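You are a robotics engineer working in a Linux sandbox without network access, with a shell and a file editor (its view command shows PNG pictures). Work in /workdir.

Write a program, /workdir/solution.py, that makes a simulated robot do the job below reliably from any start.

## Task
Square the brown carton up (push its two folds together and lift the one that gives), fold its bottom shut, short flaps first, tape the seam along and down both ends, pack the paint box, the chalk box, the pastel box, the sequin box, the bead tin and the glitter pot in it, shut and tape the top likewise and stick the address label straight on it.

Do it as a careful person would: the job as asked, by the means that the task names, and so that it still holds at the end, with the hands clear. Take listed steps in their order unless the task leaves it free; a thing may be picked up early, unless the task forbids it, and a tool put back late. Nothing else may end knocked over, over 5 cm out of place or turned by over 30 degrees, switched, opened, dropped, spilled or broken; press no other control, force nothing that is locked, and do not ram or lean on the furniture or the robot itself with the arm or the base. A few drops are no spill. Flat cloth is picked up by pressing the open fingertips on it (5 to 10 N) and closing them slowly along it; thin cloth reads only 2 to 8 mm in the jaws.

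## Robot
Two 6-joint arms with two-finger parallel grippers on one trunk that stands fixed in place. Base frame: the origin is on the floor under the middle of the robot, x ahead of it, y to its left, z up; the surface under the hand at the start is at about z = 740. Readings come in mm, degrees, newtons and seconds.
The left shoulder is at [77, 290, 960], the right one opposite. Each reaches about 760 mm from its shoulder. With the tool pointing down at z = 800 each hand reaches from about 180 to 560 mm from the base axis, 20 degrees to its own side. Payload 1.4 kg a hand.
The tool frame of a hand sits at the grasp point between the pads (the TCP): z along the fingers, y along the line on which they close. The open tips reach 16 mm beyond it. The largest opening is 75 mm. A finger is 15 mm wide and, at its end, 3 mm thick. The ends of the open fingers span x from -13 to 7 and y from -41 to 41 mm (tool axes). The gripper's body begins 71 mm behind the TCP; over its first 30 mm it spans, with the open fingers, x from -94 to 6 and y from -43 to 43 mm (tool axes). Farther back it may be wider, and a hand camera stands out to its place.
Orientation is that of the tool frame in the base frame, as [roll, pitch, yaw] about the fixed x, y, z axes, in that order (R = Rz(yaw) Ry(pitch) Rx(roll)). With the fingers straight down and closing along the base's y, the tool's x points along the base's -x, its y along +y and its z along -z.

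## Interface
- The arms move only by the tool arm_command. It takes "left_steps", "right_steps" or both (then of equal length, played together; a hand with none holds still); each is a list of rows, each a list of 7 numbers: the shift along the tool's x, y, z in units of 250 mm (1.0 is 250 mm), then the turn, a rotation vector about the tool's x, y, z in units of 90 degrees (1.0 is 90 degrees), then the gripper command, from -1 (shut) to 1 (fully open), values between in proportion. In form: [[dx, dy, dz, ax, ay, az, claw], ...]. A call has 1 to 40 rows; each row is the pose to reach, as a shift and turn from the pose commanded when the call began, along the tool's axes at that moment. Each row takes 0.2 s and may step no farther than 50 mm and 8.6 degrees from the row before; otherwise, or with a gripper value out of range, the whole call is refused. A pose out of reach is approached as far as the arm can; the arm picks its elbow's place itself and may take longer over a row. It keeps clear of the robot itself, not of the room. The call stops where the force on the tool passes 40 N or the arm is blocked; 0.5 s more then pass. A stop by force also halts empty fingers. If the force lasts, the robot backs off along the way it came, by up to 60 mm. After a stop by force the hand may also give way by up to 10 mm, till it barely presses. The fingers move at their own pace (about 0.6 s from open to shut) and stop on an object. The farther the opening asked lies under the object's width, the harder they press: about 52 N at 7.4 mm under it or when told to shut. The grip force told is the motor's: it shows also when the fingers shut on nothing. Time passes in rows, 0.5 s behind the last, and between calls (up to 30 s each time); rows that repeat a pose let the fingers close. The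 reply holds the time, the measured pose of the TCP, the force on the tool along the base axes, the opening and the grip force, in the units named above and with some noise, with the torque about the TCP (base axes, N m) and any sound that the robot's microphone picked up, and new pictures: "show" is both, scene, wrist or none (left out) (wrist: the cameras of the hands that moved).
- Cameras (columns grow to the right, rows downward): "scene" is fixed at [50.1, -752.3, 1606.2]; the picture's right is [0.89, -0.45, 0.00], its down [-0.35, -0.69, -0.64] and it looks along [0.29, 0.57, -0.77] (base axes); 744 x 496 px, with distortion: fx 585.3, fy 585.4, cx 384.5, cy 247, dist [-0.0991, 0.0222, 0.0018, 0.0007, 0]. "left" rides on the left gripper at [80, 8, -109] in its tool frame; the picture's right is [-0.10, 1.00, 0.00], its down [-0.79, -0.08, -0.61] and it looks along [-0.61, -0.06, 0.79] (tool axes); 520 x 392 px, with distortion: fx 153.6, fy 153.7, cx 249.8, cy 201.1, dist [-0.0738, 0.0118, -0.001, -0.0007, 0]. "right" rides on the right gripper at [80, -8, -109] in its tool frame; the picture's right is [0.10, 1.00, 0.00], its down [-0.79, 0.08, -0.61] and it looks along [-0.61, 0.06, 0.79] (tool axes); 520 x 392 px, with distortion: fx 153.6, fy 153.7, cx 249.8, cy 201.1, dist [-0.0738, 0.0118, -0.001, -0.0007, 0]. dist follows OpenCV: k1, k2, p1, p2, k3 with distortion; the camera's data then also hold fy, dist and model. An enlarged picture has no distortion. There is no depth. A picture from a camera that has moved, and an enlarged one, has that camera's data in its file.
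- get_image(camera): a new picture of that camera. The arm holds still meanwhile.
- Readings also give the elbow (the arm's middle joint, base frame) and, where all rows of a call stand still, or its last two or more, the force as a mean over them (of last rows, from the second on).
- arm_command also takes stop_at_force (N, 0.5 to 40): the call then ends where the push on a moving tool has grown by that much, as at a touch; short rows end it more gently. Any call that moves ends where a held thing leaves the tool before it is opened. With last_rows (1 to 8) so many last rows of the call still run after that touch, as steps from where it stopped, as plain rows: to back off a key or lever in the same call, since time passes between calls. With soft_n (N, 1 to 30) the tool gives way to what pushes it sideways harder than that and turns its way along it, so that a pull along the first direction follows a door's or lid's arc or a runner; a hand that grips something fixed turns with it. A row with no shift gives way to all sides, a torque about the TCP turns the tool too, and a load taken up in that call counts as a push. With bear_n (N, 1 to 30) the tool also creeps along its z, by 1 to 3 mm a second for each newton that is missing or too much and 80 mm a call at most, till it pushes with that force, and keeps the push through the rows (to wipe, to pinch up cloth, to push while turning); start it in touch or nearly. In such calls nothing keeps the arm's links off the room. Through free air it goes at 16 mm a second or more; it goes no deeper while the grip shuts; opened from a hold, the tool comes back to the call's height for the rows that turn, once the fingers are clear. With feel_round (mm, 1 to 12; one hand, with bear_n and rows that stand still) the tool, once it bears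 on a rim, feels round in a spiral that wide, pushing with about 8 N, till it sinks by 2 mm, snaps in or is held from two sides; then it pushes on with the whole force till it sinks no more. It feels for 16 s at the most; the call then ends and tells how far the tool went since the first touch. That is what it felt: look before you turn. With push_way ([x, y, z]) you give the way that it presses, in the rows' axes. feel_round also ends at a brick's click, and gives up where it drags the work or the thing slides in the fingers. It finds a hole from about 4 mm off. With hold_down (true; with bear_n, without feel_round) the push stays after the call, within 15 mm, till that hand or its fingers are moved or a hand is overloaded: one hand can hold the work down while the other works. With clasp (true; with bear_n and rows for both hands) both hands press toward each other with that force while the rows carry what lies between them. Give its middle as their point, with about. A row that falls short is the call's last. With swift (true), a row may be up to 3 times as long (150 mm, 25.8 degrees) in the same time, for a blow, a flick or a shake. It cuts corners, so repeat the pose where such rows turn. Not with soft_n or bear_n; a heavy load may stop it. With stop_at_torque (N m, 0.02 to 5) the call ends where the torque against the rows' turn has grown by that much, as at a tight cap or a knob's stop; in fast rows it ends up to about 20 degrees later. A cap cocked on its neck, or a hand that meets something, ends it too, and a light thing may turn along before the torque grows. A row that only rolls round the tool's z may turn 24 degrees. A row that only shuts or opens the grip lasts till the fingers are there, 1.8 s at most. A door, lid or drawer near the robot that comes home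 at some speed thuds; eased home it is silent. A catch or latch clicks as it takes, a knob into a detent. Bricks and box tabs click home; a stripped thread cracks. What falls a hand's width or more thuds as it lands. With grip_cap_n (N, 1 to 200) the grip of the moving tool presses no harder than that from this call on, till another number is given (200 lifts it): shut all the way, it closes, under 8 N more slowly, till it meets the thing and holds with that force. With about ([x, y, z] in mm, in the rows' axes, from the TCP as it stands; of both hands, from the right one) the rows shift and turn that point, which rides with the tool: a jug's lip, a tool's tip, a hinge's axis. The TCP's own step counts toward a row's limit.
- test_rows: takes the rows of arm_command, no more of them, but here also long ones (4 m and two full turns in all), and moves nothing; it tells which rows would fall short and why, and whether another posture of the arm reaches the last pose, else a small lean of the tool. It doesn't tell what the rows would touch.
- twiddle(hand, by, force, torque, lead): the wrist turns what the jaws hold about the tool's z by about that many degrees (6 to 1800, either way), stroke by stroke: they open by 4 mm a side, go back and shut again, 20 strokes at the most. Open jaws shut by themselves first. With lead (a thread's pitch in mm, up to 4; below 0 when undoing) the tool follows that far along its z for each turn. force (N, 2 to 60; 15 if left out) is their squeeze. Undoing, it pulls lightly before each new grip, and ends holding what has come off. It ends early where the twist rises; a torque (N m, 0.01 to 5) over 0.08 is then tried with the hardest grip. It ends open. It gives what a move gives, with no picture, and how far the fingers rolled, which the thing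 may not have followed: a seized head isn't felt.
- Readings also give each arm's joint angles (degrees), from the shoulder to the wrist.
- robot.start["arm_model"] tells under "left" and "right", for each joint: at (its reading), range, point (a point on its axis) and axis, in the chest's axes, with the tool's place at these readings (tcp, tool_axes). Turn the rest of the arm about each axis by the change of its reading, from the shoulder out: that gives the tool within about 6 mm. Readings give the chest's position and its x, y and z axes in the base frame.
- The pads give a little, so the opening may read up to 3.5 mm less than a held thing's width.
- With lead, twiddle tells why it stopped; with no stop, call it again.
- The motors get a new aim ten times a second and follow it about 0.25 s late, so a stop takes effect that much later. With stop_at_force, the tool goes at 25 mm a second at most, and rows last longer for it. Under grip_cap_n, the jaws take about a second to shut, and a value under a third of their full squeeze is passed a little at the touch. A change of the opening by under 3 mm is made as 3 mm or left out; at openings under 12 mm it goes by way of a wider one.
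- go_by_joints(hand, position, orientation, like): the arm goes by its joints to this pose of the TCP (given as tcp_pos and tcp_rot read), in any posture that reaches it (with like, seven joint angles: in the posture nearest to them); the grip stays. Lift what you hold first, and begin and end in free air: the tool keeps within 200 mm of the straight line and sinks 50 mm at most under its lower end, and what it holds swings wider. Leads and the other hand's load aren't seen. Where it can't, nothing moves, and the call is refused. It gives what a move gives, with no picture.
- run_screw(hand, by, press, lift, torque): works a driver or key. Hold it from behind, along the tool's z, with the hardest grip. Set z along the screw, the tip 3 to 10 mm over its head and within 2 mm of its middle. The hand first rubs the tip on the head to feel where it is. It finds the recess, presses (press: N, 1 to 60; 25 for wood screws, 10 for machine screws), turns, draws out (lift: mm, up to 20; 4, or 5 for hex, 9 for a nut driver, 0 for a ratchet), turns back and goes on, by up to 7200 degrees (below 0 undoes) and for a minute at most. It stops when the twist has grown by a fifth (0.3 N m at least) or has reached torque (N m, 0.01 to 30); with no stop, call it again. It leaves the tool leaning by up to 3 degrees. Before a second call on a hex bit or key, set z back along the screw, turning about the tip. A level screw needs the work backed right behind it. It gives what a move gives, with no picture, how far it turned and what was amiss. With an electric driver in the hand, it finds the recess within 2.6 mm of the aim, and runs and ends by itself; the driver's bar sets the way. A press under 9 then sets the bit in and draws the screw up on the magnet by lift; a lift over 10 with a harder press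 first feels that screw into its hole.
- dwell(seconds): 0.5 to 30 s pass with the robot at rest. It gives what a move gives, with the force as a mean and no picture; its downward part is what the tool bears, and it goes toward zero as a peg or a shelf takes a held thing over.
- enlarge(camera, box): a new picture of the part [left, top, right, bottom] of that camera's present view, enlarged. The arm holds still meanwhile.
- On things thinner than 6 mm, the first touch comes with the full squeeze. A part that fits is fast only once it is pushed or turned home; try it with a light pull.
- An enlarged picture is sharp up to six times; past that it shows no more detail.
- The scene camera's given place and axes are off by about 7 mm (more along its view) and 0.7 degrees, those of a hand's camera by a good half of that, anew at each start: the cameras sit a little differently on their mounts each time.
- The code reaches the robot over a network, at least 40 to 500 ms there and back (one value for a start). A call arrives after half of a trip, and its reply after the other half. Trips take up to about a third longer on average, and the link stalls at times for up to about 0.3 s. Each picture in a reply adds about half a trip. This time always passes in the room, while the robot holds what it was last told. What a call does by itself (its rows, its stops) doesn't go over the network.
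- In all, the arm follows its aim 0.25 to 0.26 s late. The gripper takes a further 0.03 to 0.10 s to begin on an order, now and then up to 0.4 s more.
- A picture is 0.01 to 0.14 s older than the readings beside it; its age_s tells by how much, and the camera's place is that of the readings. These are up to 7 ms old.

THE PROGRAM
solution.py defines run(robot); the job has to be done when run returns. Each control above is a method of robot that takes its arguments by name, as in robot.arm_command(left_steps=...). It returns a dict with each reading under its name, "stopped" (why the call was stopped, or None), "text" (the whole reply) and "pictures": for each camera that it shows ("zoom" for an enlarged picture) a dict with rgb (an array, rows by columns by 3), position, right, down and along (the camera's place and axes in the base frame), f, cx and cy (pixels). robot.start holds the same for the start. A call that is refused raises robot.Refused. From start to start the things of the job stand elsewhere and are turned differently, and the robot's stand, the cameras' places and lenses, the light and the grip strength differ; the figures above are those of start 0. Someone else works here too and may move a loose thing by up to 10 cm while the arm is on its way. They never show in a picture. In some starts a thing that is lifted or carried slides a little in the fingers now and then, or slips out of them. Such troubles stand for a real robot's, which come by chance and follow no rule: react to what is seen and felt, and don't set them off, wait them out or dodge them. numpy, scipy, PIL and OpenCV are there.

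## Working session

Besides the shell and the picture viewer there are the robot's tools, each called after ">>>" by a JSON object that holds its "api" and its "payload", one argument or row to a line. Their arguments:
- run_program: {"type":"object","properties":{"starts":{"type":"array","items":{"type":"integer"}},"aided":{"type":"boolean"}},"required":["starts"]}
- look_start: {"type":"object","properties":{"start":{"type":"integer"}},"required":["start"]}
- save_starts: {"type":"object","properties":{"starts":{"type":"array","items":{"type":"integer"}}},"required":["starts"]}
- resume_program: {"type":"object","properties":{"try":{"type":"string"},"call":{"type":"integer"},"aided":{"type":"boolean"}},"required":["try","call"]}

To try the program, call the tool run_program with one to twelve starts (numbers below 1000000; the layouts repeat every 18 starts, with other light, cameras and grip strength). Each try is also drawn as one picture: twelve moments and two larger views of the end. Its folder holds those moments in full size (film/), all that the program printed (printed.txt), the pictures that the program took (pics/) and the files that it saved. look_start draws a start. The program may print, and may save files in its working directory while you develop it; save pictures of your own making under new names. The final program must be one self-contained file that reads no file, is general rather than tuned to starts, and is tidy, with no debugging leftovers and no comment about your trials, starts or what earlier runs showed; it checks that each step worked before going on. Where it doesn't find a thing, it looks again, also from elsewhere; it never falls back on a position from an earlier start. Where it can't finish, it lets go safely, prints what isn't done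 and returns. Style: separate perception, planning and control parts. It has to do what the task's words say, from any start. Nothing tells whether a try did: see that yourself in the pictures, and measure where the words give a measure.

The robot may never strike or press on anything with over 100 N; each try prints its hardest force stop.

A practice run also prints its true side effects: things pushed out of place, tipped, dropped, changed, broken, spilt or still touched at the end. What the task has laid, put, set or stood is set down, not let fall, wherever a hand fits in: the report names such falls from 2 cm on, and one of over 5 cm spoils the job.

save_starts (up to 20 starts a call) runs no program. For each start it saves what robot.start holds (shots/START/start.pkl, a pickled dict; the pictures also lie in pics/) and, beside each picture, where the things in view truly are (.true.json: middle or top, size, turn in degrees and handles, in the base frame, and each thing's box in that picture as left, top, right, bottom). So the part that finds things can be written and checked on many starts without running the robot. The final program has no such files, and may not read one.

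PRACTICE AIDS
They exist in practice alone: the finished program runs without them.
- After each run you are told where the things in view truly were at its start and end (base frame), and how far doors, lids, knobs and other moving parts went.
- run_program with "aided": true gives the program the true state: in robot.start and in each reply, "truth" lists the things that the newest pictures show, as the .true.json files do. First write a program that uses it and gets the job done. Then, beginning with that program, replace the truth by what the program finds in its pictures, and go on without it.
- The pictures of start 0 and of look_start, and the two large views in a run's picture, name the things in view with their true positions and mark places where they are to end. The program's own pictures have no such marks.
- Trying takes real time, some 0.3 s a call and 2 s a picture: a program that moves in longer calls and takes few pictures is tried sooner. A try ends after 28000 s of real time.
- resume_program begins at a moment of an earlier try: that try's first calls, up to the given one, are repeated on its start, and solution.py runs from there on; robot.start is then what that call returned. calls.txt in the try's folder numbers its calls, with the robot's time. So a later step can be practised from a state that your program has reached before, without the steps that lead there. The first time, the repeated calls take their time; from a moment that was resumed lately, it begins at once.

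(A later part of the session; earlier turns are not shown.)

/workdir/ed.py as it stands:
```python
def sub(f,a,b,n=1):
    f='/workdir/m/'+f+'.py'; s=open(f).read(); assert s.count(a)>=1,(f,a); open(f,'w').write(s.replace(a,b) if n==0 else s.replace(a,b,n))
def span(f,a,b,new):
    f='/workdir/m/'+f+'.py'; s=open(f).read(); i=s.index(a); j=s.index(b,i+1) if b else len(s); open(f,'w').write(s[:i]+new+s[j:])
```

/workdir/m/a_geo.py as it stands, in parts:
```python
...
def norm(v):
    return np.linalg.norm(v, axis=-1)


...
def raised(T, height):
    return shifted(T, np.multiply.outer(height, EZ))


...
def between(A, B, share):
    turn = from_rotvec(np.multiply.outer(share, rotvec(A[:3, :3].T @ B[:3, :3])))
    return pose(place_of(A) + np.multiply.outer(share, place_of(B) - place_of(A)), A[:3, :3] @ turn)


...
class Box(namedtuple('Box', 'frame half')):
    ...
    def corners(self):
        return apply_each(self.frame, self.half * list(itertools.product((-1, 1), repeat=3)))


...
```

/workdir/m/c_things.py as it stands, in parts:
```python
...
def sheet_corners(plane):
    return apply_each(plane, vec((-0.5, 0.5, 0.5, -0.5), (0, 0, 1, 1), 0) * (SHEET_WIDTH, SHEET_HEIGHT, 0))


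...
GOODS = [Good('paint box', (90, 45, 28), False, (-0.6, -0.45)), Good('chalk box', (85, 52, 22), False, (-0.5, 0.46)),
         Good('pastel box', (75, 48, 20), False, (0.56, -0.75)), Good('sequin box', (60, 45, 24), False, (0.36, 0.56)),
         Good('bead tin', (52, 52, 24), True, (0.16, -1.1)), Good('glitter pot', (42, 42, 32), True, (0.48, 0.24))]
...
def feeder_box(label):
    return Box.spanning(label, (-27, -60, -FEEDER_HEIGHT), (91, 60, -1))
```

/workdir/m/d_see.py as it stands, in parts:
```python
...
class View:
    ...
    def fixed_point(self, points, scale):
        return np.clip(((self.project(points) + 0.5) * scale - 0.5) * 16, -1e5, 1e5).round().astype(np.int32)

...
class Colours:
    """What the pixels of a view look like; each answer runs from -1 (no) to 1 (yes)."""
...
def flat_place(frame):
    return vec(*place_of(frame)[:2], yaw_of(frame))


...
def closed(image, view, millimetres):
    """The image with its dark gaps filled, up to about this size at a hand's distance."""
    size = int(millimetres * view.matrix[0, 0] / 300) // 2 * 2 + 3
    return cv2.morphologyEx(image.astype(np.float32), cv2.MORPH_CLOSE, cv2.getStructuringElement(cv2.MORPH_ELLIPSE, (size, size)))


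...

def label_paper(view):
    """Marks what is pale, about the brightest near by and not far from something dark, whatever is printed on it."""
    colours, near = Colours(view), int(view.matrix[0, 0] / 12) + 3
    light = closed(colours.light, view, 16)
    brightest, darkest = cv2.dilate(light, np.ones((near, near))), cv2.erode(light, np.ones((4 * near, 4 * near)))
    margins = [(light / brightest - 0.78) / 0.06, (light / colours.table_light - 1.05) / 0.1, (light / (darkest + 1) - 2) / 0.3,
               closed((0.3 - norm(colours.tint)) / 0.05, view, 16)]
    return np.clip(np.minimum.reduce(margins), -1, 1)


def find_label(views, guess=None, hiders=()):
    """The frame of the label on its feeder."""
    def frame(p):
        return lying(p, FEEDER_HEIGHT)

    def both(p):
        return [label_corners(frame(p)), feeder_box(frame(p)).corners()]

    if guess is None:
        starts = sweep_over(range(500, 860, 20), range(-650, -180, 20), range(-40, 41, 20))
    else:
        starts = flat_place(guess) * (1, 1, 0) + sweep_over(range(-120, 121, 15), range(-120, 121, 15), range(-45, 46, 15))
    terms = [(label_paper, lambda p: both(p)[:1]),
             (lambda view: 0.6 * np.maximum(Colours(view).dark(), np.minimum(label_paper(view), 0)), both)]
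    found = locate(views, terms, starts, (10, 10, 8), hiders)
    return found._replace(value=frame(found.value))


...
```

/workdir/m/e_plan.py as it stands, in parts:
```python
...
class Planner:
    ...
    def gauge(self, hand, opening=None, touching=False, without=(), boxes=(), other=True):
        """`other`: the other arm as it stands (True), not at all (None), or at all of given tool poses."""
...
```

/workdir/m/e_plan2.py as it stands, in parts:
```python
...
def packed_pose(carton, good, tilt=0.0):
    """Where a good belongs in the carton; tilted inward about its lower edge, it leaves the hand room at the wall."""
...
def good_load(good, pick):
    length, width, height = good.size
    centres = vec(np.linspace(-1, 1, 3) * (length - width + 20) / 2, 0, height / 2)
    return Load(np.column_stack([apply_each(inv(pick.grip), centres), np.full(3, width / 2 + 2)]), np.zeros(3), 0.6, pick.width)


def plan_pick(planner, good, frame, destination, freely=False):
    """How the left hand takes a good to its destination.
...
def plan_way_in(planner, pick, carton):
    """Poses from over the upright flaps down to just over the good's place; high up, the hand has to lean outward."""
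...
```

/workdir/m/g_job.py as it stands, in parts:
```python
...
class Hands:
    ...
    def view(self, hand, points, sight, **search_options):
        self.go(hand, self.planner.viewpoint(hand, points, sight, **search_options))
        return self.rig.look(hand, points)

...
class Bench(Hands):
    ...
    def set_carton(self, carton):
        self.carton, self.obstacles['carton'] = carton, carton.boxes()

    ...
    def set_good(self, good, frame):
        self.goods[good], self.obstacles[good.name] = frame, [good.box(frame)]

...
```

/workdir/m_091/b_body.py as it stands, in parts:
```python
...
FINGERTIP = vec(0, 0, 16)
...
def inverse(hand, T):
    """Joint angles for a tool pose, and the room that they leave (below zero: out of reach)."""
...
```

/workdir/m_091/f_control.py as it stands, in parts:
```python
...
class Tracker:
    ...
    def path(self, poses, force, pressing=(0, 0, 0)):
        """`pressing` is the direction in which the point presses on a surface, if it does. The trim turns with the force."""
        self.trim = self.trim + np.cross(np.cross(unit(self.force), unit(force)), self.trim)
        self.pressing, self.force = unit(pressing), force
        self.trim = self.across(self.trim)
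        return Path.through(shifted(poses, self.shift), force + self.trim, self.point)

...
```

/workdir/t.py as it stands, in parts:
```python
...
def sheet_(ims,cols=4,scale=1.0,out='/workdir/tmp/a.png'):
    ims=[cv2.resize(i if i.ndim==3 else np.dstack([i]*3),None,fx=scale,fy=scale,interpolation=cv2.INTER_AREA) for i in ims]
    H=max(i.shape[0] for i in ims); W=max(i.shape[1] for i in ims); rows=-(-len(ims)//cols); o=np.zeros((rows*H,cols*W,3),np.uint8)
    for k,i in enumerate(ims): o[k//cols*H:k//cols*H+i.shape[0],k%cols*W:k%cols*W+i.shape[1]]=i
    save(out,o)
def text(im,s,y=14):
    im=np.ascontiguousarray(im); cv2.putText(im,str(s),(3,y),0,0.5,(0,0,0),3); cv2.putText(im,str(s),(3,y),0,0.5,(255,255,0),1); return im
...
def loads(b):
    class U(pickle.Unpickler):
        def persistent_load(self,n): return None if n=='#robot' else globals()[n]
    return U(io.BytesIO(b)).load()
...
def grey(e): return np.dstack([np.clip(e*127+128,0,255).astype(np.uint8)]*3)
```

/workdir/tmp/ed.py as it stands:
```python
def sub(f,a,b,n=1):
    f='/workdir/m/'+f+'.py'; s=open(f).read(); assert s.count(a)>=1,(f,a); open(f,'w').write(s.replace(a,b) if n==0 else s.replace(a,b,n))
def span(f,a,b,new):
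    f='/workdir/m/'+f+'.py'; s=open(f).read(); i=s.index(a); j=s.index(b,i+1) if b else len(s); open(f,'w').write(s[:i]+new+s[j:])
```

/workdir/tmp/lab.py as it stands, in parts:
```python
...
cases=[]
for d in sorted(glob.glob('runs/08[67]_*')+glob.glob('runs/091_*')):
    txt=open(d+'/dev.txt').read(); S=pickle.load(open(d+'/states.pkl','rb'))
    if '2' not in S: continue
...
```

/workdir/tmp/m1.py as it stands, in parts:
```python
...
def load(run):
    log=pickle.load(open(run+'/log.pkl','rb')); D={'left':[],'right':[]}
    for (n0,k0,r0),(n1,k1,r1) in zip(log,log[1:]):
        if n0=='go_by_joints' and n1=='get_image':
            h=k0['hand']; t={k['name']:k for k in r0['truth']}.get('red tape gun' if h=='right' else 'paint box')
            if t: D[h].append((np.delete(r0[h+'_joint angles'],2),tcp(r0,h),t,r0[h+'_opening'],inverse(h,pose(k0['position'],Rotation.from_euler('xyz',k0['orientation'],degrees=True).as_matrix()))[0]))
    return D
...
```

View /workdir/tmp/a.png

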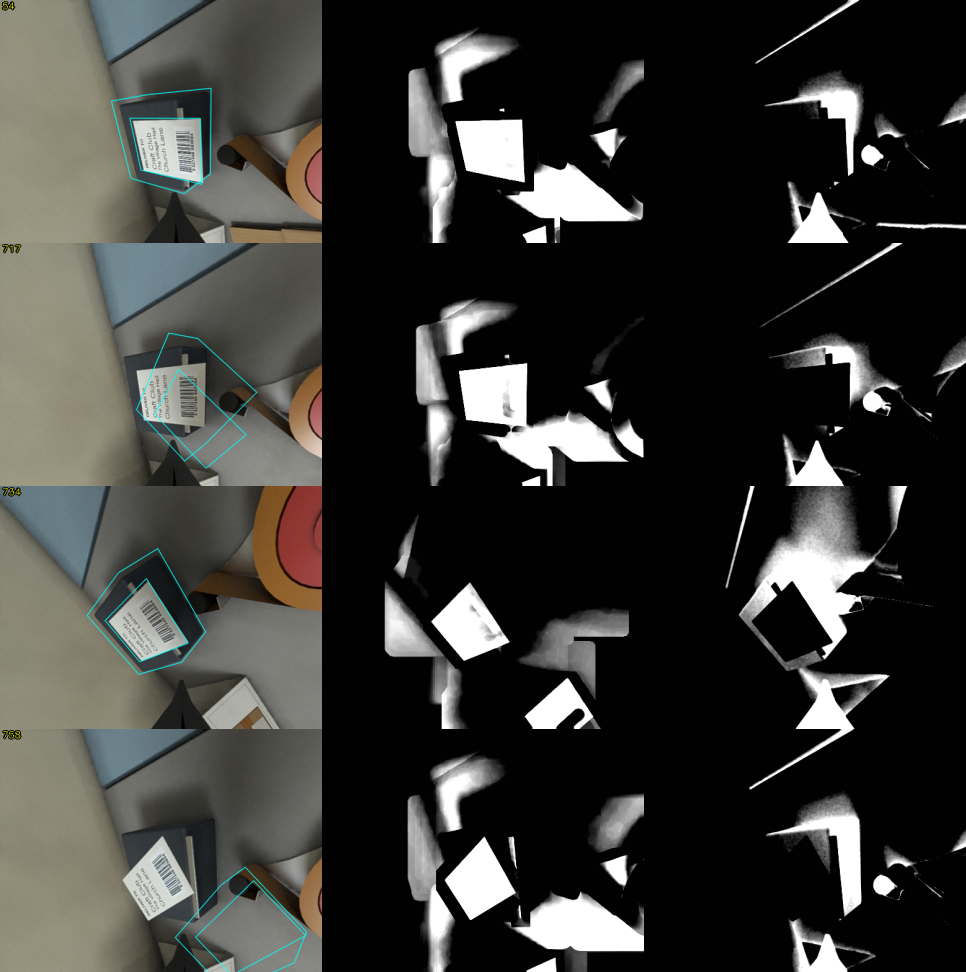

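```bash
cd /workdir; cat > tmp/l81.py <<'E'
from t import *
import re
print(FINGERTIP)
for d in sorted(glob.glob('runs/08[67]_*')+glob.glob('runs/09[12]_*')):
    txt=open(d+'/dev.txt').read()
    if '== 18' not in txt: continue
    t=txt[txt.index('== 18'):]
    L=[re.sub(r' F \[.*o ',' o',l) for l in t.splitlines() if 'fit' not in l]
    k=[i for i,l in enumerate(L) if l.rstrip().endswith(('o30.0','o29.9','o30.1'))]
    if not k: print(d,'none'); continue
    k=k[0]; s=int(d.split('start')[1])
    print(s%18,s,L[k-1][6:70].replace('  ',' '),'|',L[k+1][10:52],'|',L[k+2][10:52])
E
./py - < tmp/l81.py | sort -n
```

```text
0 72 741 label [ 601.5 -461.8  8.7] err [-0.5 -1.8 1.7] |  [ 560. -467.  808.] err [-2.  1.  1.] 0d  |  [ 565. -469.  823.] err [ 3. -1. 16.] 3d 
[ 0.  0. 16.]
runs/091_start67 none
1 37 747 label [ 643. -437.1  -7.2] err [1. 0.9 0.8] |  [ 602. -433.  808.] err [-1. -1.  2.] 1d  |  [ 607. -434.  823.] err [ 4. -2. 17.] 2d 
2 56 705 label [ 664.9 -366.8  9.4] err [-3.1 1.2 -0.6] |  [ 624. -372.  808.] err [-2.  1.  2.] 0d  |  [ 628. -374.  823.] err [ 2. -0. 17.] 2d 
3 39 730 label [ 707.2 -344.5  29.5] err [-3.8 4.5 -1.5] |  [ 675. -364.  812.] err [ 1. -1.  4.] 1d  |  [ 676. -363.  817.] err [ 3. -0.  8.] 1d 
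3 75 711 label [ 705.8 -346.6  30.2] err [-5.2 2.4 -0.8] |  [ 673. -366.  812.] err [-0. -0.  4.] 1d  |  [ 674. -366.  817.] err [2. 0. 8.] 2d o0.
4 58 708 label [ 676.4 -523.8  -6.6] err [-4.6 1.2 -1.6] |  [ 638. -520.  814.] err [-1. -1.  4.] 1d  |  [ 640. -521.  816.] err [ 1. -1.  7.] 1d 
5 41 877 label [ 648.8 -295.3 -32.2] err [ -1.2 -11.3  0.8] |  [ 616. -274.  811.] err [-0.  1.  2.] 0d  |  [ 619. -274.  817.] err [2. 1. 8.] 1d o0.
6 60 699 label [ 678. -291.4  -3.6] err [-6. -7.4 -2.6] |  [ 639. -289.  810.] err [ 0. -0.  4.] 1d  |  [ 645. -288.  826.] err [ 7.  1. 20.] 3d 
7 79 730 label [ 746.2 -411.6  18.5] err [-2.8 2.4 3.5] |  [ 711. -424.  816.] err [ 0. -0.  5.] 1d  |  [ 711. -424.  816.] err [ 0. -1.  5.] 1d 
8 44 728 label [ 722.2 -356.5  -6. ] err [-0.8 -0.5 -0. ] |  [ 682. -353.  810.] err [-0. -1.  4.] 0d  |  [ 687. -355.  821.] err [ 4. -2. 15.] 2d 
8 80 734 label [ 718.5 -355.9  -6.5] err [-4.5 0.1 -0.5] |  [ 678. -351.  810.] err [-0.  0.  4.] 1d  |  [ 686. -351.  827.] err [ 7.  0. 21.] 3d 
9 63 704 label [ 650.8 -461.1  -0.4] err [-2.2 -1.1 -0.4] |  [ 611. -461.  808.] err [-0. -1.  2.] 0d  |  [ 615. -464.  824.] err [ 4. -3. 18.] 2d 
10 64 705 label [ 648.9 -410.1  -0.5] err [-4.1 -0.1 -0.5] |  [ 609. -409.  810.] err [-1.  1.  3.] 1d  |  [ 613. -411.  820.] err [ 3. -1. 13.] 2d 
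11 83 705 label [ 599.6 -363.6  -0.8] err [-3.4 -3.6 -0.8] |  [ 558. -363.  806.] err [-2.  0.  0.] 0d  |  [ 567. -365.  822.] err [ 7. -2. 17.] 3d 
12 48 728 label [ 722.4 -329.7  14. ] err [-5.6 -3.7 1. ] |  [ 685. -339.  814.] err [-1. -1.  5.] 1d  |  [ 686. -339.  817.] err [ 0. -0.  8.] 1d 
14 50 710 label [ 603.1 -511.4  -0.2] err [ 0.1 -1.4 -0.2] |  [ 560. -511.  807.] err [-3.  1.  1.] 0d  |  [ 565. -513.  823.] err [ 2. -1. 17.] 3d 
14 86 736 label [ 602.3 -509.9  -1.4] err [-0.7 0.1 -1.4] |  [ 560. -508.  807.] err [-2.  1.  1.] 0d  |  [ 566. -510.  824.] err [ 4. -1. 18.] 3d 
15 51 724 label [ 658.6 -335.2  1.3] err [-4.4 1.8 -0.7] |  [ 618. -336.  807.] err [-1. -0.  1.] 0d  |  [ 629. -339.  829.] err [10. -3. 24.] 4d 
15 87 722 label [ 658.2 -332.2  1.7] err [-4.8 3.8 -0.3] |  [ 620. -334.  809.] err [ 1. -0.  3.] 1d  |  [ 627. -335.  822.] err [ 9. -2. 16.] 3d 
16 52 770 label [ 731.3 -414.2 -15.7] err [ 1.3 -9.2 -0.7] |  [ 693. -403.  810.] err [0. 1. 4.] 0d o30 | m_command stopped in row 1 (right hand): t
16 88 1004 label [ 733.1 -415.2 -15.1] err [ 3.1 -10.2 -0.1] | r [ 695. -405.  810.] err [ 0. -0.  4.] 0d | r [ 697. -406.  819.] err [ 3. -1. 13.] 1d
17 53 842 label [ 687.4 -327.1 -15.9] err [-3.6 -3.1 0.1] |  [ 649. -316.  808.] err [-0. -0.  2.] 1d  |  [ 652. -317.  820.] err [ 2. -0. 13.] 2d 
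```

```bash
cd /workdir; grep -n "class Colours" -A48 m/d_see.py; cat > tmp/l82.py <<'E'
from t import *
import re
cases=[]
for d in sorted(glob.glob('runs/08[67]_*')+glob.glob('runs/09[12]_*')):
    txt=open(d+'/dev.txt').read(); S=pickle.load(open(d+'/states.pkl','rb'))
    if '2' not in S: continue
    j=loads(S['2'][1])[0]; ns=[int(n) for n in re.findall(r'SEE (\d+) label',txt)]
    if not ns: continue
    if d.endswith('start80'): ns=ns[:3]
    for n,g in [(ns[0]-2,None)]+[(n,j.label) for n in ns]+([(n,j.label) for n in (791,793,797)] if d.endswith('67') else []):
        f=d+f'/v{n:03d}.pkl'
        if os.path.exists(f): cases.append((d[5:],n,f,g is None,j.label,j.sheet))
pickle.dump(cases,open('tmp/labcases.pkl','wb')); print(len(cases))
ims=[]
for d,n,f,wide,L,sh in cases:
    if wide or len(ims)%2==1 and n>100:
        v=loads(open(f,'rb').read())['view']
        c=v.fixed_point(np.reshape(feeder_box(L).corners(),(-1,3)),1).mean(0)/16; r=60 if wide else 110
        im=cv2.getRectSubPix(v.rgb,(2*r,2*r),tuple(map(float,c))); ims.append(text(cv2.resize(im,(120,120)),d[9:],10))
sheet_(ims,10,1.0)
E
./py - < tmp/l82.py
```

```text
276:class Colours:
277-    """What the pixels of a view look like; each answer runs from -1 (no) to 1 (yes)."""
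278-
279-    def __init__(self, view):
280-        rgb = blurred(view.rgb.astype(np.float32), 0.8)
281-        self.tint, self.light = cv2.medianBlur(tint_of(rgb), 3) - view.white.astype(np.float32), rgb.mean(-1)
282-        self.grey = np.clip((0.11 - norm(self.tint - np.float32((0, 0.02)))) / 0.03, -1, 1)
283-        greys = self.light[(self.grey > 0) & (self.light > 0.55 * np.median(self.light))]
284-        self.table_light = np.percentile(greys, 50) if greys.size > 500 else np.median(self.light)
285-
286-    def depth(self, tint):
287-        """How many times this tint each pixel has."""
288-        return self.tint @ np.float32(np.divide(tint, np.dot(tint, tint)))
289-
290-    def like(self, tint, palest=0.4, deepest=3.0, degrees=14):
291-        along, across = self.depth(tint), np.abs(self.depth((-tint[1], tint[0])))
292-        margins = [(along - palest) / 0.15, (deepest - along) / 0.15, (np.radians(degrees) * along - across) / 0.05, (self.light - 22) / 6]
293-        return np.clip(np.minimum.reduce(margins), -1, 1)
294-
295-    def white(self):
296-        return np.minimum(np.clip((0.3 - norm(self.tint)) / 0.05, -1, 1), np.clip((self.light / self.table_light - 1.25) / 0.08, -1, 1))
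297-
298-    def dark(self):
299-        return np.minimum(np.clip((0.12 - self.tint[..., 0]) / 0.05, -1, 1), np.clip((0.5 - self.light / self.table_light) / 0.1, -1, 1))
300-
301-    def table(self):
302-        return np.minimum.reduce([self.grey, -self.white(), -self.dark()])
303-
304-
305-def lying(p, height=0.0):
306-    return level_pose(p[..., 0], p[..., 1], TABLE + height, p[..., 2])
307-
308-
309-def flat_place(frame):
310-    return vec(*place_of(frame)[:2], yaw_of(frame))
311-
312-
313-Found = namedtuple('Found', 'value agreement shown')  # agreement with the pictures, -1 to 1; share of the shape in them
314-
315-
316-def locate(views, terms, starts, spread, hiders=(), sweeps=(), pull=0.0):
317-    """The parameters that fit the views best, searched for near the likeliest of `starts`.
318-
319-    Each term is a function that marks pixels of a view, and one that gives the shape which should cover them.
320-    `sweeps` names parameters with all the values to try for them; `pull` holds parameters near those of the first start.
321-    """
322-    starts, spread = np.atleast_2d(starts).astype(float), np.asarray(spread, float)
323-    images = [[marks(view) for view in views] for marks, _ in terms]
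324-    rough, fine = ([[Evidence(view, image, hiders, scale) for view, image in zip(views, some)] for some in images] for scale in (0.25, 0.75))
137
```

View /workdir/tmp/a.png

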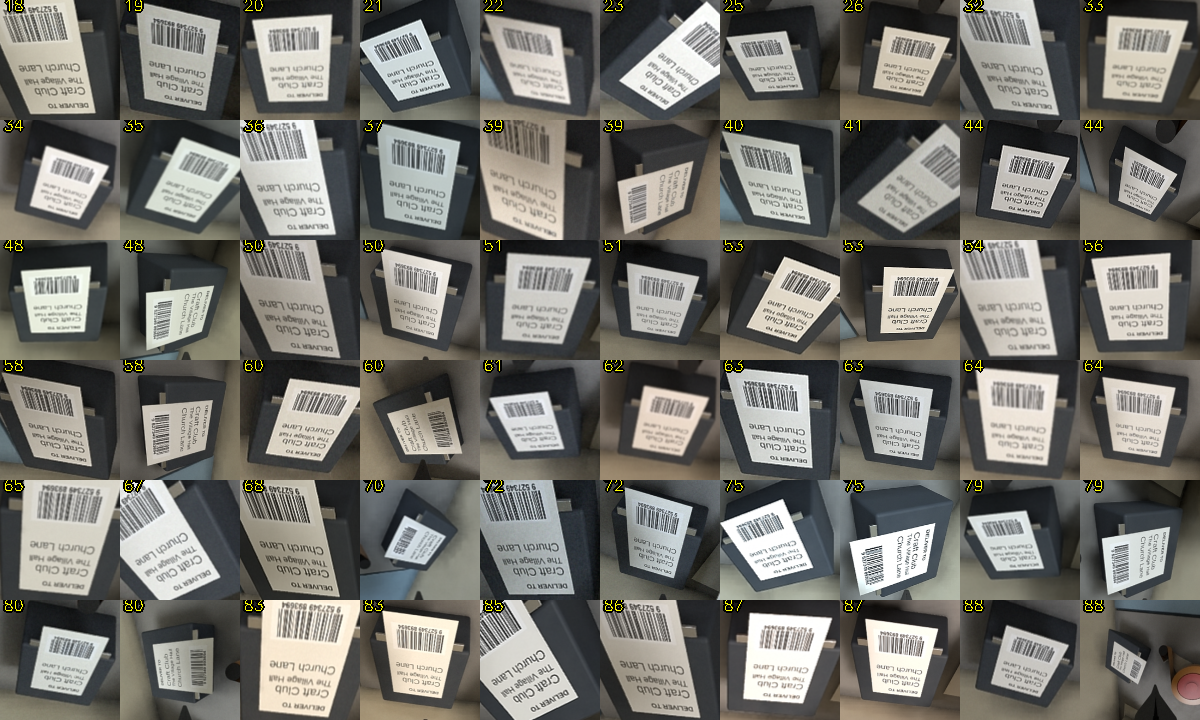

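```bash
cd /workdir; cat > tmp/l83.py <<'E'
from t import *
import t
cases=pickle.load(open('tmp/labcases.pkl','rb'))
def label_paper(view, parts=False):
    colours, near = Colours(view), int(view.matrix[0, 0] / 12) + 3
    light = closed(colours.light, view, 16)
    brightest, darkest = cv2.dilate(light, np.ones((near, near))), cv2.erode(light, np.ones((4 * near, 4 * near)))
    margins = [(light / brightest - 0.78) / 0.06, (light / colours.table_light - 0.9) / 0.1, (light / (darkest + 1) - 2) / 0.3,
               closed((0.3 - norm(colours.tint)) / 0.05, view, 16)]
    paper = np.clip(np.minimum.reduce(margins), -1, 1)
    ink = cv2.dilate(cv2.blur((1 - colours.light / light) * (paper > 0), (near, near)), np.ones((near, near)))
    if parts: return paper, ink
    return np.minimum(paper, np.clip((ink - 0.05) / 0.02, -1, 1))
ims=[]
for d,n,f,wide,L,sh in cases:
    if (d[-2:],wide) in (('80',False),('67',False),('39',True),('62',True),('70',True),('61',True)) and n not in (793,):
        v=loads(open(f,'rb').read())['view']; p,i=label_paper(v,1)
        ims+=[text(v.rgb.copy(),d+str(n)),grey(p),grey(i*10-1),grey(label_paper(v))]
sheet_(ims,8,0.29)
E
./py - < tmp/l83.py
```

```text
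(no output)
```

View /workdir/tmp/a.png

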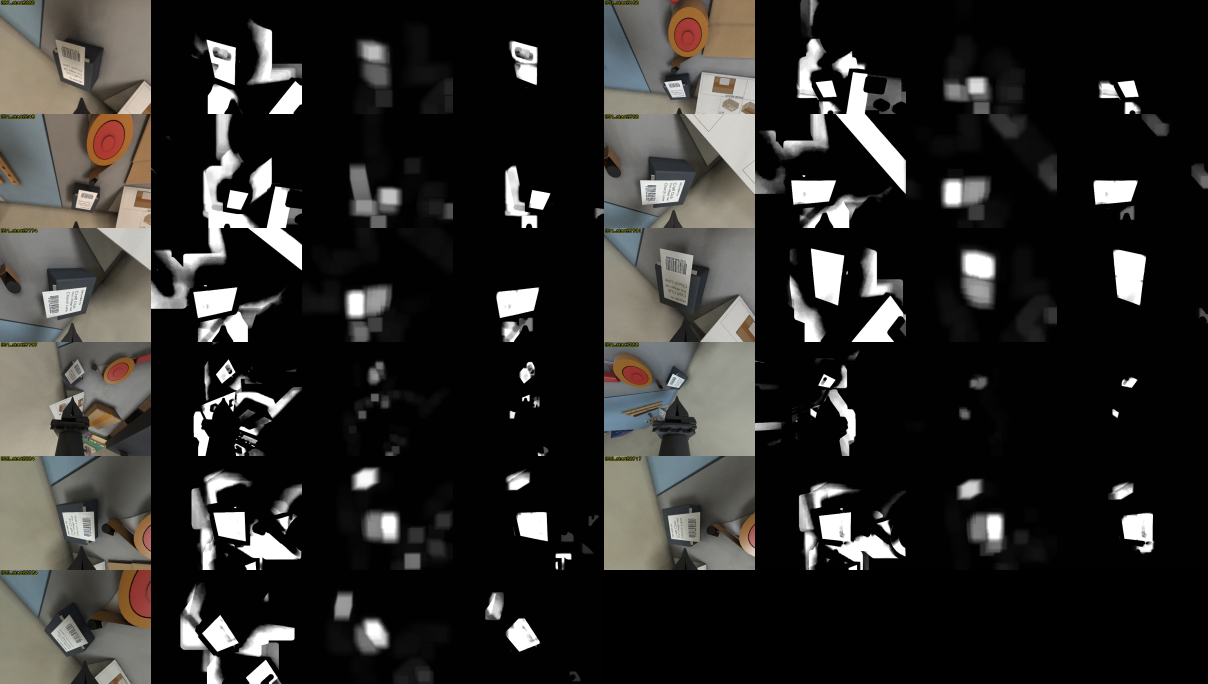

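```bash
cd /workdir; ./py - <<'E'
from ed import *
span('d_see','def label_paper','def find_label(','''def label_paper(view):
    """Marks what is pale, about the brightest near by, not far from something dark, and has print on it or beside it."""
    colours, near = Colours(view), int(view.matrix[0, 0] / 12) + 3
    light = closed(colours.light, view, 16)
    brightest, darkest = cv2.dilate(light, np.ones((near, near))), cv2.erode(light, np.ones((4 * near, 4 * near)))
    margins = [(light / brightest - 0.75) / 0.06, (light / colours.table_light - 0.9) / 0.1, (light / (darkest + 1) - 2) / 0.3,
               closed((0.3 - norm(colours.tint)) / 0.05, view, 16)]
    paper = np.minimum.reduce(margins)
    ink = cv2.dilate(cv2.blur((1 - colours.light / (light + 1)) * (paper > 0), (near, near)), np.ones((near * 3 // 2,) * 2))
    return np.clip(np.minimum(paper, (ink - 0.055) / 0.02), -1, 1)


''')
E
cat > tmp/l84.py <<'E'
from t import *
cases=pickle.load(open('tmp/labcases.pkl','rb'))[int(sys.argv[1])::2]
out=[]
for d,n,f,wide,L,sh in cases:
    v=loads(open(f,'rb').read())['view']
    f=find_label([v],None if wide else L,[sheet_corners(sh)]); e=flat_place(f.value)-flat_place(L)
    out.append((f[1],norm(e[:2]),abs(e[2]),wide))
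    if f[1]<0.65 or norm(e[:2])>(8 if not wide else 25) or abs(e[2])>4: print(d,n,wide,'%.2f %.2f'%f[1:],e)
o=np.array(out); print(len(o),[np.percentile(o[o[:,3]==k,:3],(10,50,90),axis=0).T.round(2).tolist() for k in (0,1)])
E
(./py - 0 < tmp/l84.py & ./py - 1 < tmp/l84.py; wait)
```

```text
087_start52 770 False 0.88 0.94 [-11.    3.2   0.4]
091_start67 797 False 0.55 0.88 [0.5 1.3 0.2]
68 [[[0.8, 0.85, 0.88], [0.07, 1.0, 3.4], [0.01, 0.39, 1.53]], [[0.76, 0.82, 0.87], [2.92, 4.43, 5.91], [0.29, 0.84, 2.42]]]
087_start39 52 False 0.58 0.92 [0.2 0.1 0.8]
091_start61 50 True 0.77 0.89 [-6.1  0.4  4.7]
091_start70 58 True 0.42 0.89 [-3.8  8.9 -0.9]
092_start79 54 True 0.78 0.90 [-7.9  0.9  4.4]
092_start88 968 False 0.75 0.88 [52.3 -1.  -1.4]
69 [[[0.77, 0.85, 0.87], [0.1, 0.91, 3.85], [0.02, 0.45, 1.5]], [[0.77, 0.83, 0.88], [1.52, 4.03, 7.05], [0.26, 1.01, 2.16]]]
```

```bash
cd /workdir; grep "SEE .* label" runs/092_start88/dev.txt; cat > tmp/w1.py <<'E'
from t import *
import t
ds=sorted(glob.glob('runs/092_*')+glob.glob('runs/091_*'))[int(sys.argv[1])::2]
for d in ds:
    S=pickle.load(open(d+'/states.pkl','rb')); out=[]
    for k,good in enumerate(GOODS):
        if str(9+k) not in S or str(8+k) not in S: continue
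        j=loads(S[str(8+k)][1])[0]; j2=loads(S[str(9+k)][1])[0]
        j.set_carton(j2.carton); j.obstacles['packed']=j2.obstacles['packed']; j.set_good(good,j2.goods[good])
        pick=plan_pick(j.planner,good,j.goods[good],packed_pose(j.carton,good,9))
        g=j.planner.gauge('left',pick.width+14,touching=True,without=[good.name,'packed'],other=None)
        m=g(inverse('left',np.stack([pick.here,pick.there,raised(pick.there,35)]))[0])
        j.obstacles[good.name]=[]; j.arms['left'].load=good_load(good,pick)
        try:
            way=plan_way_in(j.planner,pick,j.carton)
            fine=np.concatenate([between(way[i],way[i+1],np.array([0,.5])) for i in range(6)]+[way[-1:]])
            g=j.planner.gauge('left',pick.width+7,other=None); a=g(inverse('left',fine)[0]).min()
            g=j.planner.gauge('left',pick.width+7,touching=True,other=None); b=g(inverse('left',fine)[0]).min()
        except NoRoom: a=b=-99
        out.append('%3.0f(%2.0f %2.0f|%3.0f %3.0f)'%(pick.margin,min(m[0],20),m[1:].min(),a,b))
    print(d[-2:],' '.join(out),flush=True)
E
(./py - 0 < tmp/w1.py & ./py - 1 < tmp/w1.py; wait); grep -n "GOODS = " -A8 m/c_things.py; grep -n "def hand_balls" -B3 -A28 m/b_body.py
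```

```text
  SEE 56 label [ 731.4 -413.2  -15.8] err [ 1.4 -8.2 -0.8]
  SEE 968 label [ 782.9 -413.3  -16.3] err [52.9 -8.3 -1.3]
  SEE 983 label [ 736.5 -417.4  -16.3] err [  6.5 -12.4  -1.3]
  SEE 1004 label [ 733.1 -415.2  -15.1] err [  3.1 -10.2  -0.1]
54  -0(20 -0| -0  -0)
56  -2(20 -2| -2  -2)  -4( 3 -4| -0  -0)  -1(20 -1|  3   3)  -0(20 -0|  3   3)  -2(20 -2|  1   1)   3( 3  3|  6   6)
58  -0(20 -0| -1  -1)  -3(20 -3| -0  -0)  -1(20 -1|  3   3)   0(20  0|  3   3)  -2(20 -2|  1   1)   3(20  3|  6   6)
61 
60  -2(20 -2| -2  -2)  -4(20 -4| -1  -1)  -1( 8 -1|  3   3)  -0(14 -0|  0   0)  -2( 7 -2|  1   1)   3(20  3|  6   6)
62 
63  -0(20 -0|  3   3)  -4( 3 -4| -0  -0)  -1(-0 -1|  3   3)   0(20  0|  3   3)  -2(11 -2|  1   1)   3(20  3|  6   6)
65 
68  -0(20 -0|  0   0)
64  -2(20 -2| -2  -2)  -4(20 -4| -1  -1)  -1(20 -1|  3   3)   0(20  0|  3   3)  -2(20 -2|  1   1)  -1(11  1|  1   1)
72  -0(20 -0| -0  -0)  -3( 5 -3|  0   0)  -2(-1 -1|  2   2)   0(15  0|  4   4)  -2(20 -2|  1   1)   3(20  3|  6   6)
67  -0(17 -0| -0  -0)  -3(20 -3| -0  -0)  -3(-1 -2| -1  -1)   0(20  0|  4   4)  -2(20 -2|  1   1)   3(20  3|  6   6)
70 
79   0(15  0| -1  -1)  -3(20 -3| -0  -0)  -0(20 -0|  3   3)   0(20  0|  3   3)  -2(20 -2|  1   1)   3(20  3|  6   6)
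75  -2(20 -2| -2  -2)  -4(20 -4| -1  -1)  -1(20 -1|  3   3)   0(20  0|  3   3)  -2(20 -2|  1   1)   3(20  3|  6   6)
83  -2(20 -2| -2  -2)  -4(20 -4| -1  -1)  -1(20 -1|  3   3)   0(20  0|  3   3)  -2(20 -2|  1   1)   2( 2  2|  2   2)
80  -3(20 -3|  1   1)  -4(20 -4| -1  -1)  -1(20 -1|  3   3)   0(20  0|  3   3)  -4(20 -4| -4  -4)   3(20  3|  6   6)
86  -0(20 -0|  2   2)  -3(20 -3|  0   0)  -0(20 -0|  3   3)   0(10  0|  3   3)  -2( 8 -2|  1   1)   3(20  3|  6   6)
85  -0( 6 -0| -0  -0)  -6(-6 -6| -6  -6)  -3(-3 -3|  1   1)   0(20  0|  3   3)  -2(20 -2|  1   1)   2(20  2|  5   5)
88  -1(20 -1| -2  -2)  -4(20 -4| -0  -0)  -1(20 -1|  3   3)   0(14  0|  3   3)  -2(17 -2|  1   1)   3(20  3|  6   6)
87  -2(15 -2| -3  -3)  -4(11 -4| -1  -1)  -1(20 -1|  3   3)   0(20  0|  3   3)  -2( 4 -2|  1   1)   3(20  3|  6   6)
108:GOODS = [Good('paint box', (90, 45, 28), False, (-0.6, -0.45)), Good('chalk box', (85, 52, 22), False, (-0.5, 0.46)),
109-         Good('pastel box', (75, 48, 20), False, (0.56, -0.75)), Good('sequin box', (60, 45, 24), False, (0.36, 0.56)),
110-         Good('bead tin', (52, 52, 24), True, (0.16, -1.1)), Good('glitter pot', (42, 42, 32), True, (0.48, 0.24))]
111-
112-# The gun's frame is at the roller's middle: x from the handle to the roller, y toward the roll, z along the roller.
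113-GUN_LYING, ROLLER, TAPE_WIDTH = 29.0, 12.0, 50.0  # the frame's height when it lies; the roller's radius
114-ROLL, ROLL_RADIUS, HUB, HUB_RADIUS = pose((-107, 60, 0)), 53.5, pose((-107, 60, 26)), 35.0
115-HANDLE = ((-294, 22, -15), (-169, 43, 15))
116-GUN_CENTRE, GUN_WEIGHT = vec(-110, 42, -4), 3.7
105-    return vec(80, 8 * SIDE[hand], -109)
106-
107-
108:def hand_balls(opening):
109-    """The gripper as balls (x, y, z, radius) in the tool frame: fingertips first, the camera last."""
110-    finger = [(0.5, 1.5, 11, 5), (-5, 3, -2, 10), (-7, 6, -20, 14), (-28, 6, -23, 13), (-12, 8, -45, 19), (-45, 8, -42, 16),
111-              (-72, 8, -54, 13), (-45, 8, -62, 18), (-87, 8, -64, 11)]
112-    balls = [(x, s * (opening / 2 + y), z, r) for x, y, z, r in finger for s in (1, -1)]
113-    balls += [(x, y, -86, 17) for x in (-79, -44, -9) for y in (-28, 0, 28)]
114-    balls += [(-44, 0, z, 32) for z in (-112, -140, -168)] + [(18, 0, -122, 11), (48, 0, -122, 11), (85, 0, -122, 23)]
115-    return np.array(balls, float)
116-
117-
118-WRIST_MOTOR = vec((0, -30), 0, 54)
119-TIP_BALLS, CAMERA_BALLS, FOREARM_BALLS, UPPER_ARM_BALLS = 4, 3, 5, 4
120-
121-
122-def arm_balls(hand, q, carried):
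123-    """Centres and radii of the balls that ride with the tool, then of those of the wrist's motor, the forearm and the upper arm."""
124-    frames = link_frames(hand, q)
125-    root, elbow, wrist = (place_of(frames[k])[..., None, :] for k in (1, 2, 3))
126-    fore = wrist + (elbow - wrist) * np.linspace(0, 1, FOREARM_BALLS)[:, None]
127-    upper = elbow + (root - elbow) * np.linspace(0.25, 1, UPPER_ARM_BALLS)[:, None]
128-    centres = np.concatenate([apply_each(frames[-1], carried[:, :3]), apply_each(frames[4], WRIST_MOTOR), fore, upper], -2)
129-    return centres, np.r_[carried[:, 3], [32.0] * len(WRIST_MOTOR), [45.0] * (FOREARM_BALLS + UPPER_ARM_BALLS)]
130-
131-
132-class Calibration:
133-    """How the true poses of tools and cameras differ from what the motors read.
134-
135-    For each arm: the joints' offsets, the error left at the TCP in a usual posture, the base's tilt, and the camera's shift and turn.
136-    """
```

```bash
cd /workdir; for s in 85 86; do echo "#### $s"; grep -v "fit" runs/092_start$s/dev.txt | sed 's/ F \[.*o / o/' | awk '/^== 9 /{f=1} /^== 12 /{f=0} f' | grep -v "mv .* [0-2]d o" | cut -c1-170 | head -34; done; grep -h "   pick" runs/09[12]*/dev.txt runs/087*/dev.txt | awk '{printf "%d/%d ", $2, $3}' | tr ' ' '\n' | awk -F/ '$1<-4' | sort -n | tr '\n' ' '
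```

```text
#### 85
== 9 pack the chalk box  call 385 t 1035 real 1158
  SEE 389 carton [363.4 -76.8 -28. ] [0. 0. 0. 0.] sk 0 | T90 mid [363.5 -81.5 792. ] yaw -28.1 bt:1 ft:0 lt:1 lw:88 rt:0
  SEE 391 good chalk box [204.6 195.6 110.1] err [-0.4  5.6 -1.9]
   pick -16.7599561544301 52 [ -4.5  12.4 -55.4]
   stage -12.306278949464861 52 [ -8.   24.8 -50.7]
  SEE 395 carton [363.2 -77.7 -28. ] [0. 0. 0. 0.] sk 0 | T90 mid [363.5 -81.5 792. ] yaw -28.1 bt:1 ft:0 lt:1 lw:88 rt:0
  SEE 408 carton [ 362.8 -147.7  -27.6] [0. 0. 0. 0.] sk 0 | T90 mid [ 363.  -152.5  792. ] yaw -27.9 bt:0 ft:0 lt:1 lw:88 rt:0
   stage -7.897913634565519 52 [ -9.4  29.8 -47.7]
  SEE 412 carton [ 363.6 -147.2  -27.8] [0. 0. 0. 0.] sk 0 | T90 mid [ 363.  -152.5  792. ] yaw -27.9 bt:0 ft:0 lt:1 lw:88 rt:0
  SEE 425 carton [ 378.  -219.8  -27.2] [0. 0. 0. 0.] sk 0 | T90 mid [ 379.5 -224.   792. ] yaw -27.6 bt:0 ft:0 lt:1 lw:88 rb:90 rt:0
   stage -5.853860433764609 52 [-15.1  28.3 -47.1]
   last look [ 1.3 -0.1  0. ] 0.65 0.97 [ 0.9  5.5 -0.3]
  TROUBLE 429 Trouble('the left hand does not hold what it should') 7 ['attempt:2167', '<lambda>:2158', 'pack:2606', 'fetch:2619', 'bring_nearer:2634', 'take:2650', 'chec
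  SEE 437 carton [ 378.6 -220.   -27.7] [0. 0. 0. 0.] sk 0 | T90 mid [ 379.5 -224.   792. ] yaw -27.6 bt:0 ft:0 lt:1 lw:88 rt:0
  SEE 450 carton [364.2 -85.3 -27.1] [0. 0. 0. 0.] sk -0 | T90 mid [365.  -90.5 792. ] yaw -27.9 bb:90 bt:-1 ft:0 lt:1 lw:88 rb:90 rt:0
  SEE 452 good chalk box [210.7 115.6 112.3] err [-0.3  6.6 -1.7]
   pick -11.544991131133667 52 [ -3.4   8.4 -56.3]
   stage -9.357650302509278 52 [ -8.3  -4.9 -56.2]
  SEE 456 carton [364.8 -87.4 -27.7] [0. 0. 0. 0.] sk -0 | T90 mid [365.  -90.5 792. ] yaw -27.9 bt:-1 ft:0 lt:1 lw:88 rt:0
  SEE 469 carton [ 362.3 -154.6  -26.5] [0. 0. 0. 0.] sk 0 | T90 mid [ 363.5 -159.5  792. ] yaw -27.1 bt:0 ft:0 lt:1 lw:88 rt:0
   stage -7.490779654410282 52 [ -7.5  15.9 -54.2]
  SEE 473 carton [ 363.9 -153.8  -26.9] [0. 0. 0. 0.] sk 0 | T90 mid [ 363.5 -159.5  792. ] yaw -27.1 bt:0 ft:0 lt:1 lw:88 rt:0
  SEE 486 carton [ 375.7 -229.8  -26.6] [0. 0. 0. 0.] sk 0 | T90 mid [ 377. -234.  792.] yaw -26.8 bt:0 ft:0 lt:1 lw:88 rb:90 rt:0
   stage -0.538974730666709 52 [-17.9  18.1 -51. ]
   last look [ 0.5 -1.4  0. ] 0.65 0.96 [ 0.2  5.2 -0.7]
  SEE 502 carton [ 375.7 -229.7  -26.8] [0. 0. 0. 0.] sk 0 | T90 mid [ 377. -234.  792.] yaw -26.8 bt:0 ft:0 lt:1 lw:88 rt:0
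  SEE 515 carton [365.2 -88.3 -27.5] [0. 0. 0. 0.] sk 0 | T90 mid [366.5 -91.  793. ] yaw -27.6 bb:90 bt:-1 ft:0 lt:1 lw:88 rb:90 rt:0
  SEE 517 good chalk box [335.3  96.   13. ] err [ 0.3  7.  -1. ]
   pick -6.1716276765099565 52 [ -6.7  -1.5 -56.6]
   last look [-0.4 -2.7  0. ] 0.69 0.97 [-0.1  4.3 -0.7]
  mv 524 l [351. -74. 860.] err [ 12. -12.  73.] 8d o51.1
  mv 525 l [348. -76. 854.] err [  9. -15.  84.] 7d o51.1
  mv 526 l [344. -74. 779.] err [  5. -12.  23.] 4d o51.1
  mv 527 l [341. -75. 775.] err [  2. -13.  20.] 4d o59.0
#### 86
== 9 pack the chalk box  call 379 t 962 real 1081
  SEE 383 carton [ 322.1 -105.8  -28.4] [0. 0. 0. 0.] sk 0 | T90 mid [ 321.5 -108.   792. ] yaw -28.7 bt:0 ft:0 lt:1 lw:89 rt:0
  SEE 385 good chalk box [220.6 123.1 160.7] err [-1.4  6.1  0.7]
   pick -7.381220459138909 52 [-12.6   4.4 -55.4]
   last look [-2.1 -2.7  0. ] 0.65 0.97 [-3.6  3.4 -0.8]
  mv 392 l [294. -97. 875.] err [ 5. -5. 87.] 5d o51.2
  ! 393 arm_command stopped in row 2 (left hand): the arm was blocked (hand on something outside); the commanded pose is now the measured one
  TROUBLE 393 Trouble('a move was stopped: stopped in row 2 (left hand): the arm was blocked (hand on something outside); the commanded pose is now the measured one') 8 [
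  mv 394 l [313. -89. 940.] err [  6. -10. -12.] 3d o51.2
  mv 395 r [ 245. -188. 1131.] err [11.  3.  4.] 3d o0.0
  mv 404 r [ 245. -188. 1131.] err [12.  3.  4.] 3d o0.0
   packed [ 29.9 -19.2  73.4] (-1.0, 0.93796083637997) [  95.7 -187.   -25. ]
   packed [  2.1 -70.3  36.9] (-0.40592231125425604, 0.9288692516470061) [ 127.4 -235.7  -61.5]
   packed [  6.9 -68.4  39.9] (-0.3756440651223589, 0.9280610687188193) [ 128.  -230.7  -58.5]
  SEE 416 carton [ 331.2 -116.8  -31.4] [0. 0. 0. 0.] sk 0 | T90 mid [ 332.  -119.5  792. ] yaw -31.7 bt:-1 ft:0 lt:1 lw:89 rt:0
  SEE 418 good chalk box [223.4 120.1 159.4] err [-1.6  4.1 -0.6]
   pick -25.784477191854826 52 [ -5.7   2.1 -56.7]
   stage 6.574537726070254 52 [-14.8  -0.3 -55. ]
   last look [-2.  -0.5  0. ] 0.66 0.97 [-3.6  3.6 -0.2]
  SEE 434 carton [ 330.1 -118.   -30.9] [0. 0. 0. 0.] sk 0 | T90 mid [ 332.  -119.5  792. ] yaw -31.7 bt:-1 ft:0 lt:1 lw:89 rt:0
  SEE 436 good chalk box [395.2 151.2  16.7] err [-1.8  4.2 -0.3]
   pick -3.288324750044236 52 [ -2.   -0.6 -57. ]
   last look [ 0.2 -1.4  0. ] 0.69 0.97 [-1.7  2.8  0.6]
== 10 pack the pastel box  call 448 t 1127 real 1382
  SEE 452 carton [ 333.1 -116.5  -31.8] [0. 0. 0. 0.] sk 0 | T90 mid [ 332.  -119.5  792. ] yaw -31.7 bt:-1 ft:-2 lt:1 lw:89 rt:0
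  SEE 454 good pastel box [286.4 247.6 133.7] err [-2.6  4.6  0.7]
   pick -0.3378009054353832 48 [ -0.9   0.9 -57. ]
   last look [ 0.8 -2.2  0. ] 0.70 0.97 [-1.8  2.4 -0.4]
== 11 pack the sequin box  call 466 t 1172 real 1454
  SEE 470 carton [ 330.7 -117.8  -31. ] [0. 0. 0. 0.] sk -0 | T90 mid [ 332.  -119.5  792. ] yaw -31.7 bt:-1 ft:-2 lt:1 lw:89 rt:0
  SEE 472 good sequin box [552.8 251.5  73.6] err [-3.2  2.5  0.6]
   pick 0.02536613262389764 45 [  0.8   2.8 -56.9]
   last look [ 4.2 -1.6  0. ] 0.71 0.96 [1.  0.9 0.5]
  ! 478 arm_command heard: crack
-236/45 -91/45 -89/45 -88/45 -75/52 -56/52 -55/42 -51/45 -45/42 -40/45 -29/45 -27/45 -26/52 -25/52 -25/52 -24/52 -21/48 -20/52 -19/42 -17/45 -17/52 -16/52 -15/42 -14/52 -13/52 -11/42 -11/52 -11/52 -10/52 -8/42 -8/45 -8/52 -7/52 -6/42 -6/52 -6/52 -6/52 -6/52 -5/45 -5/52 -5/52 
```

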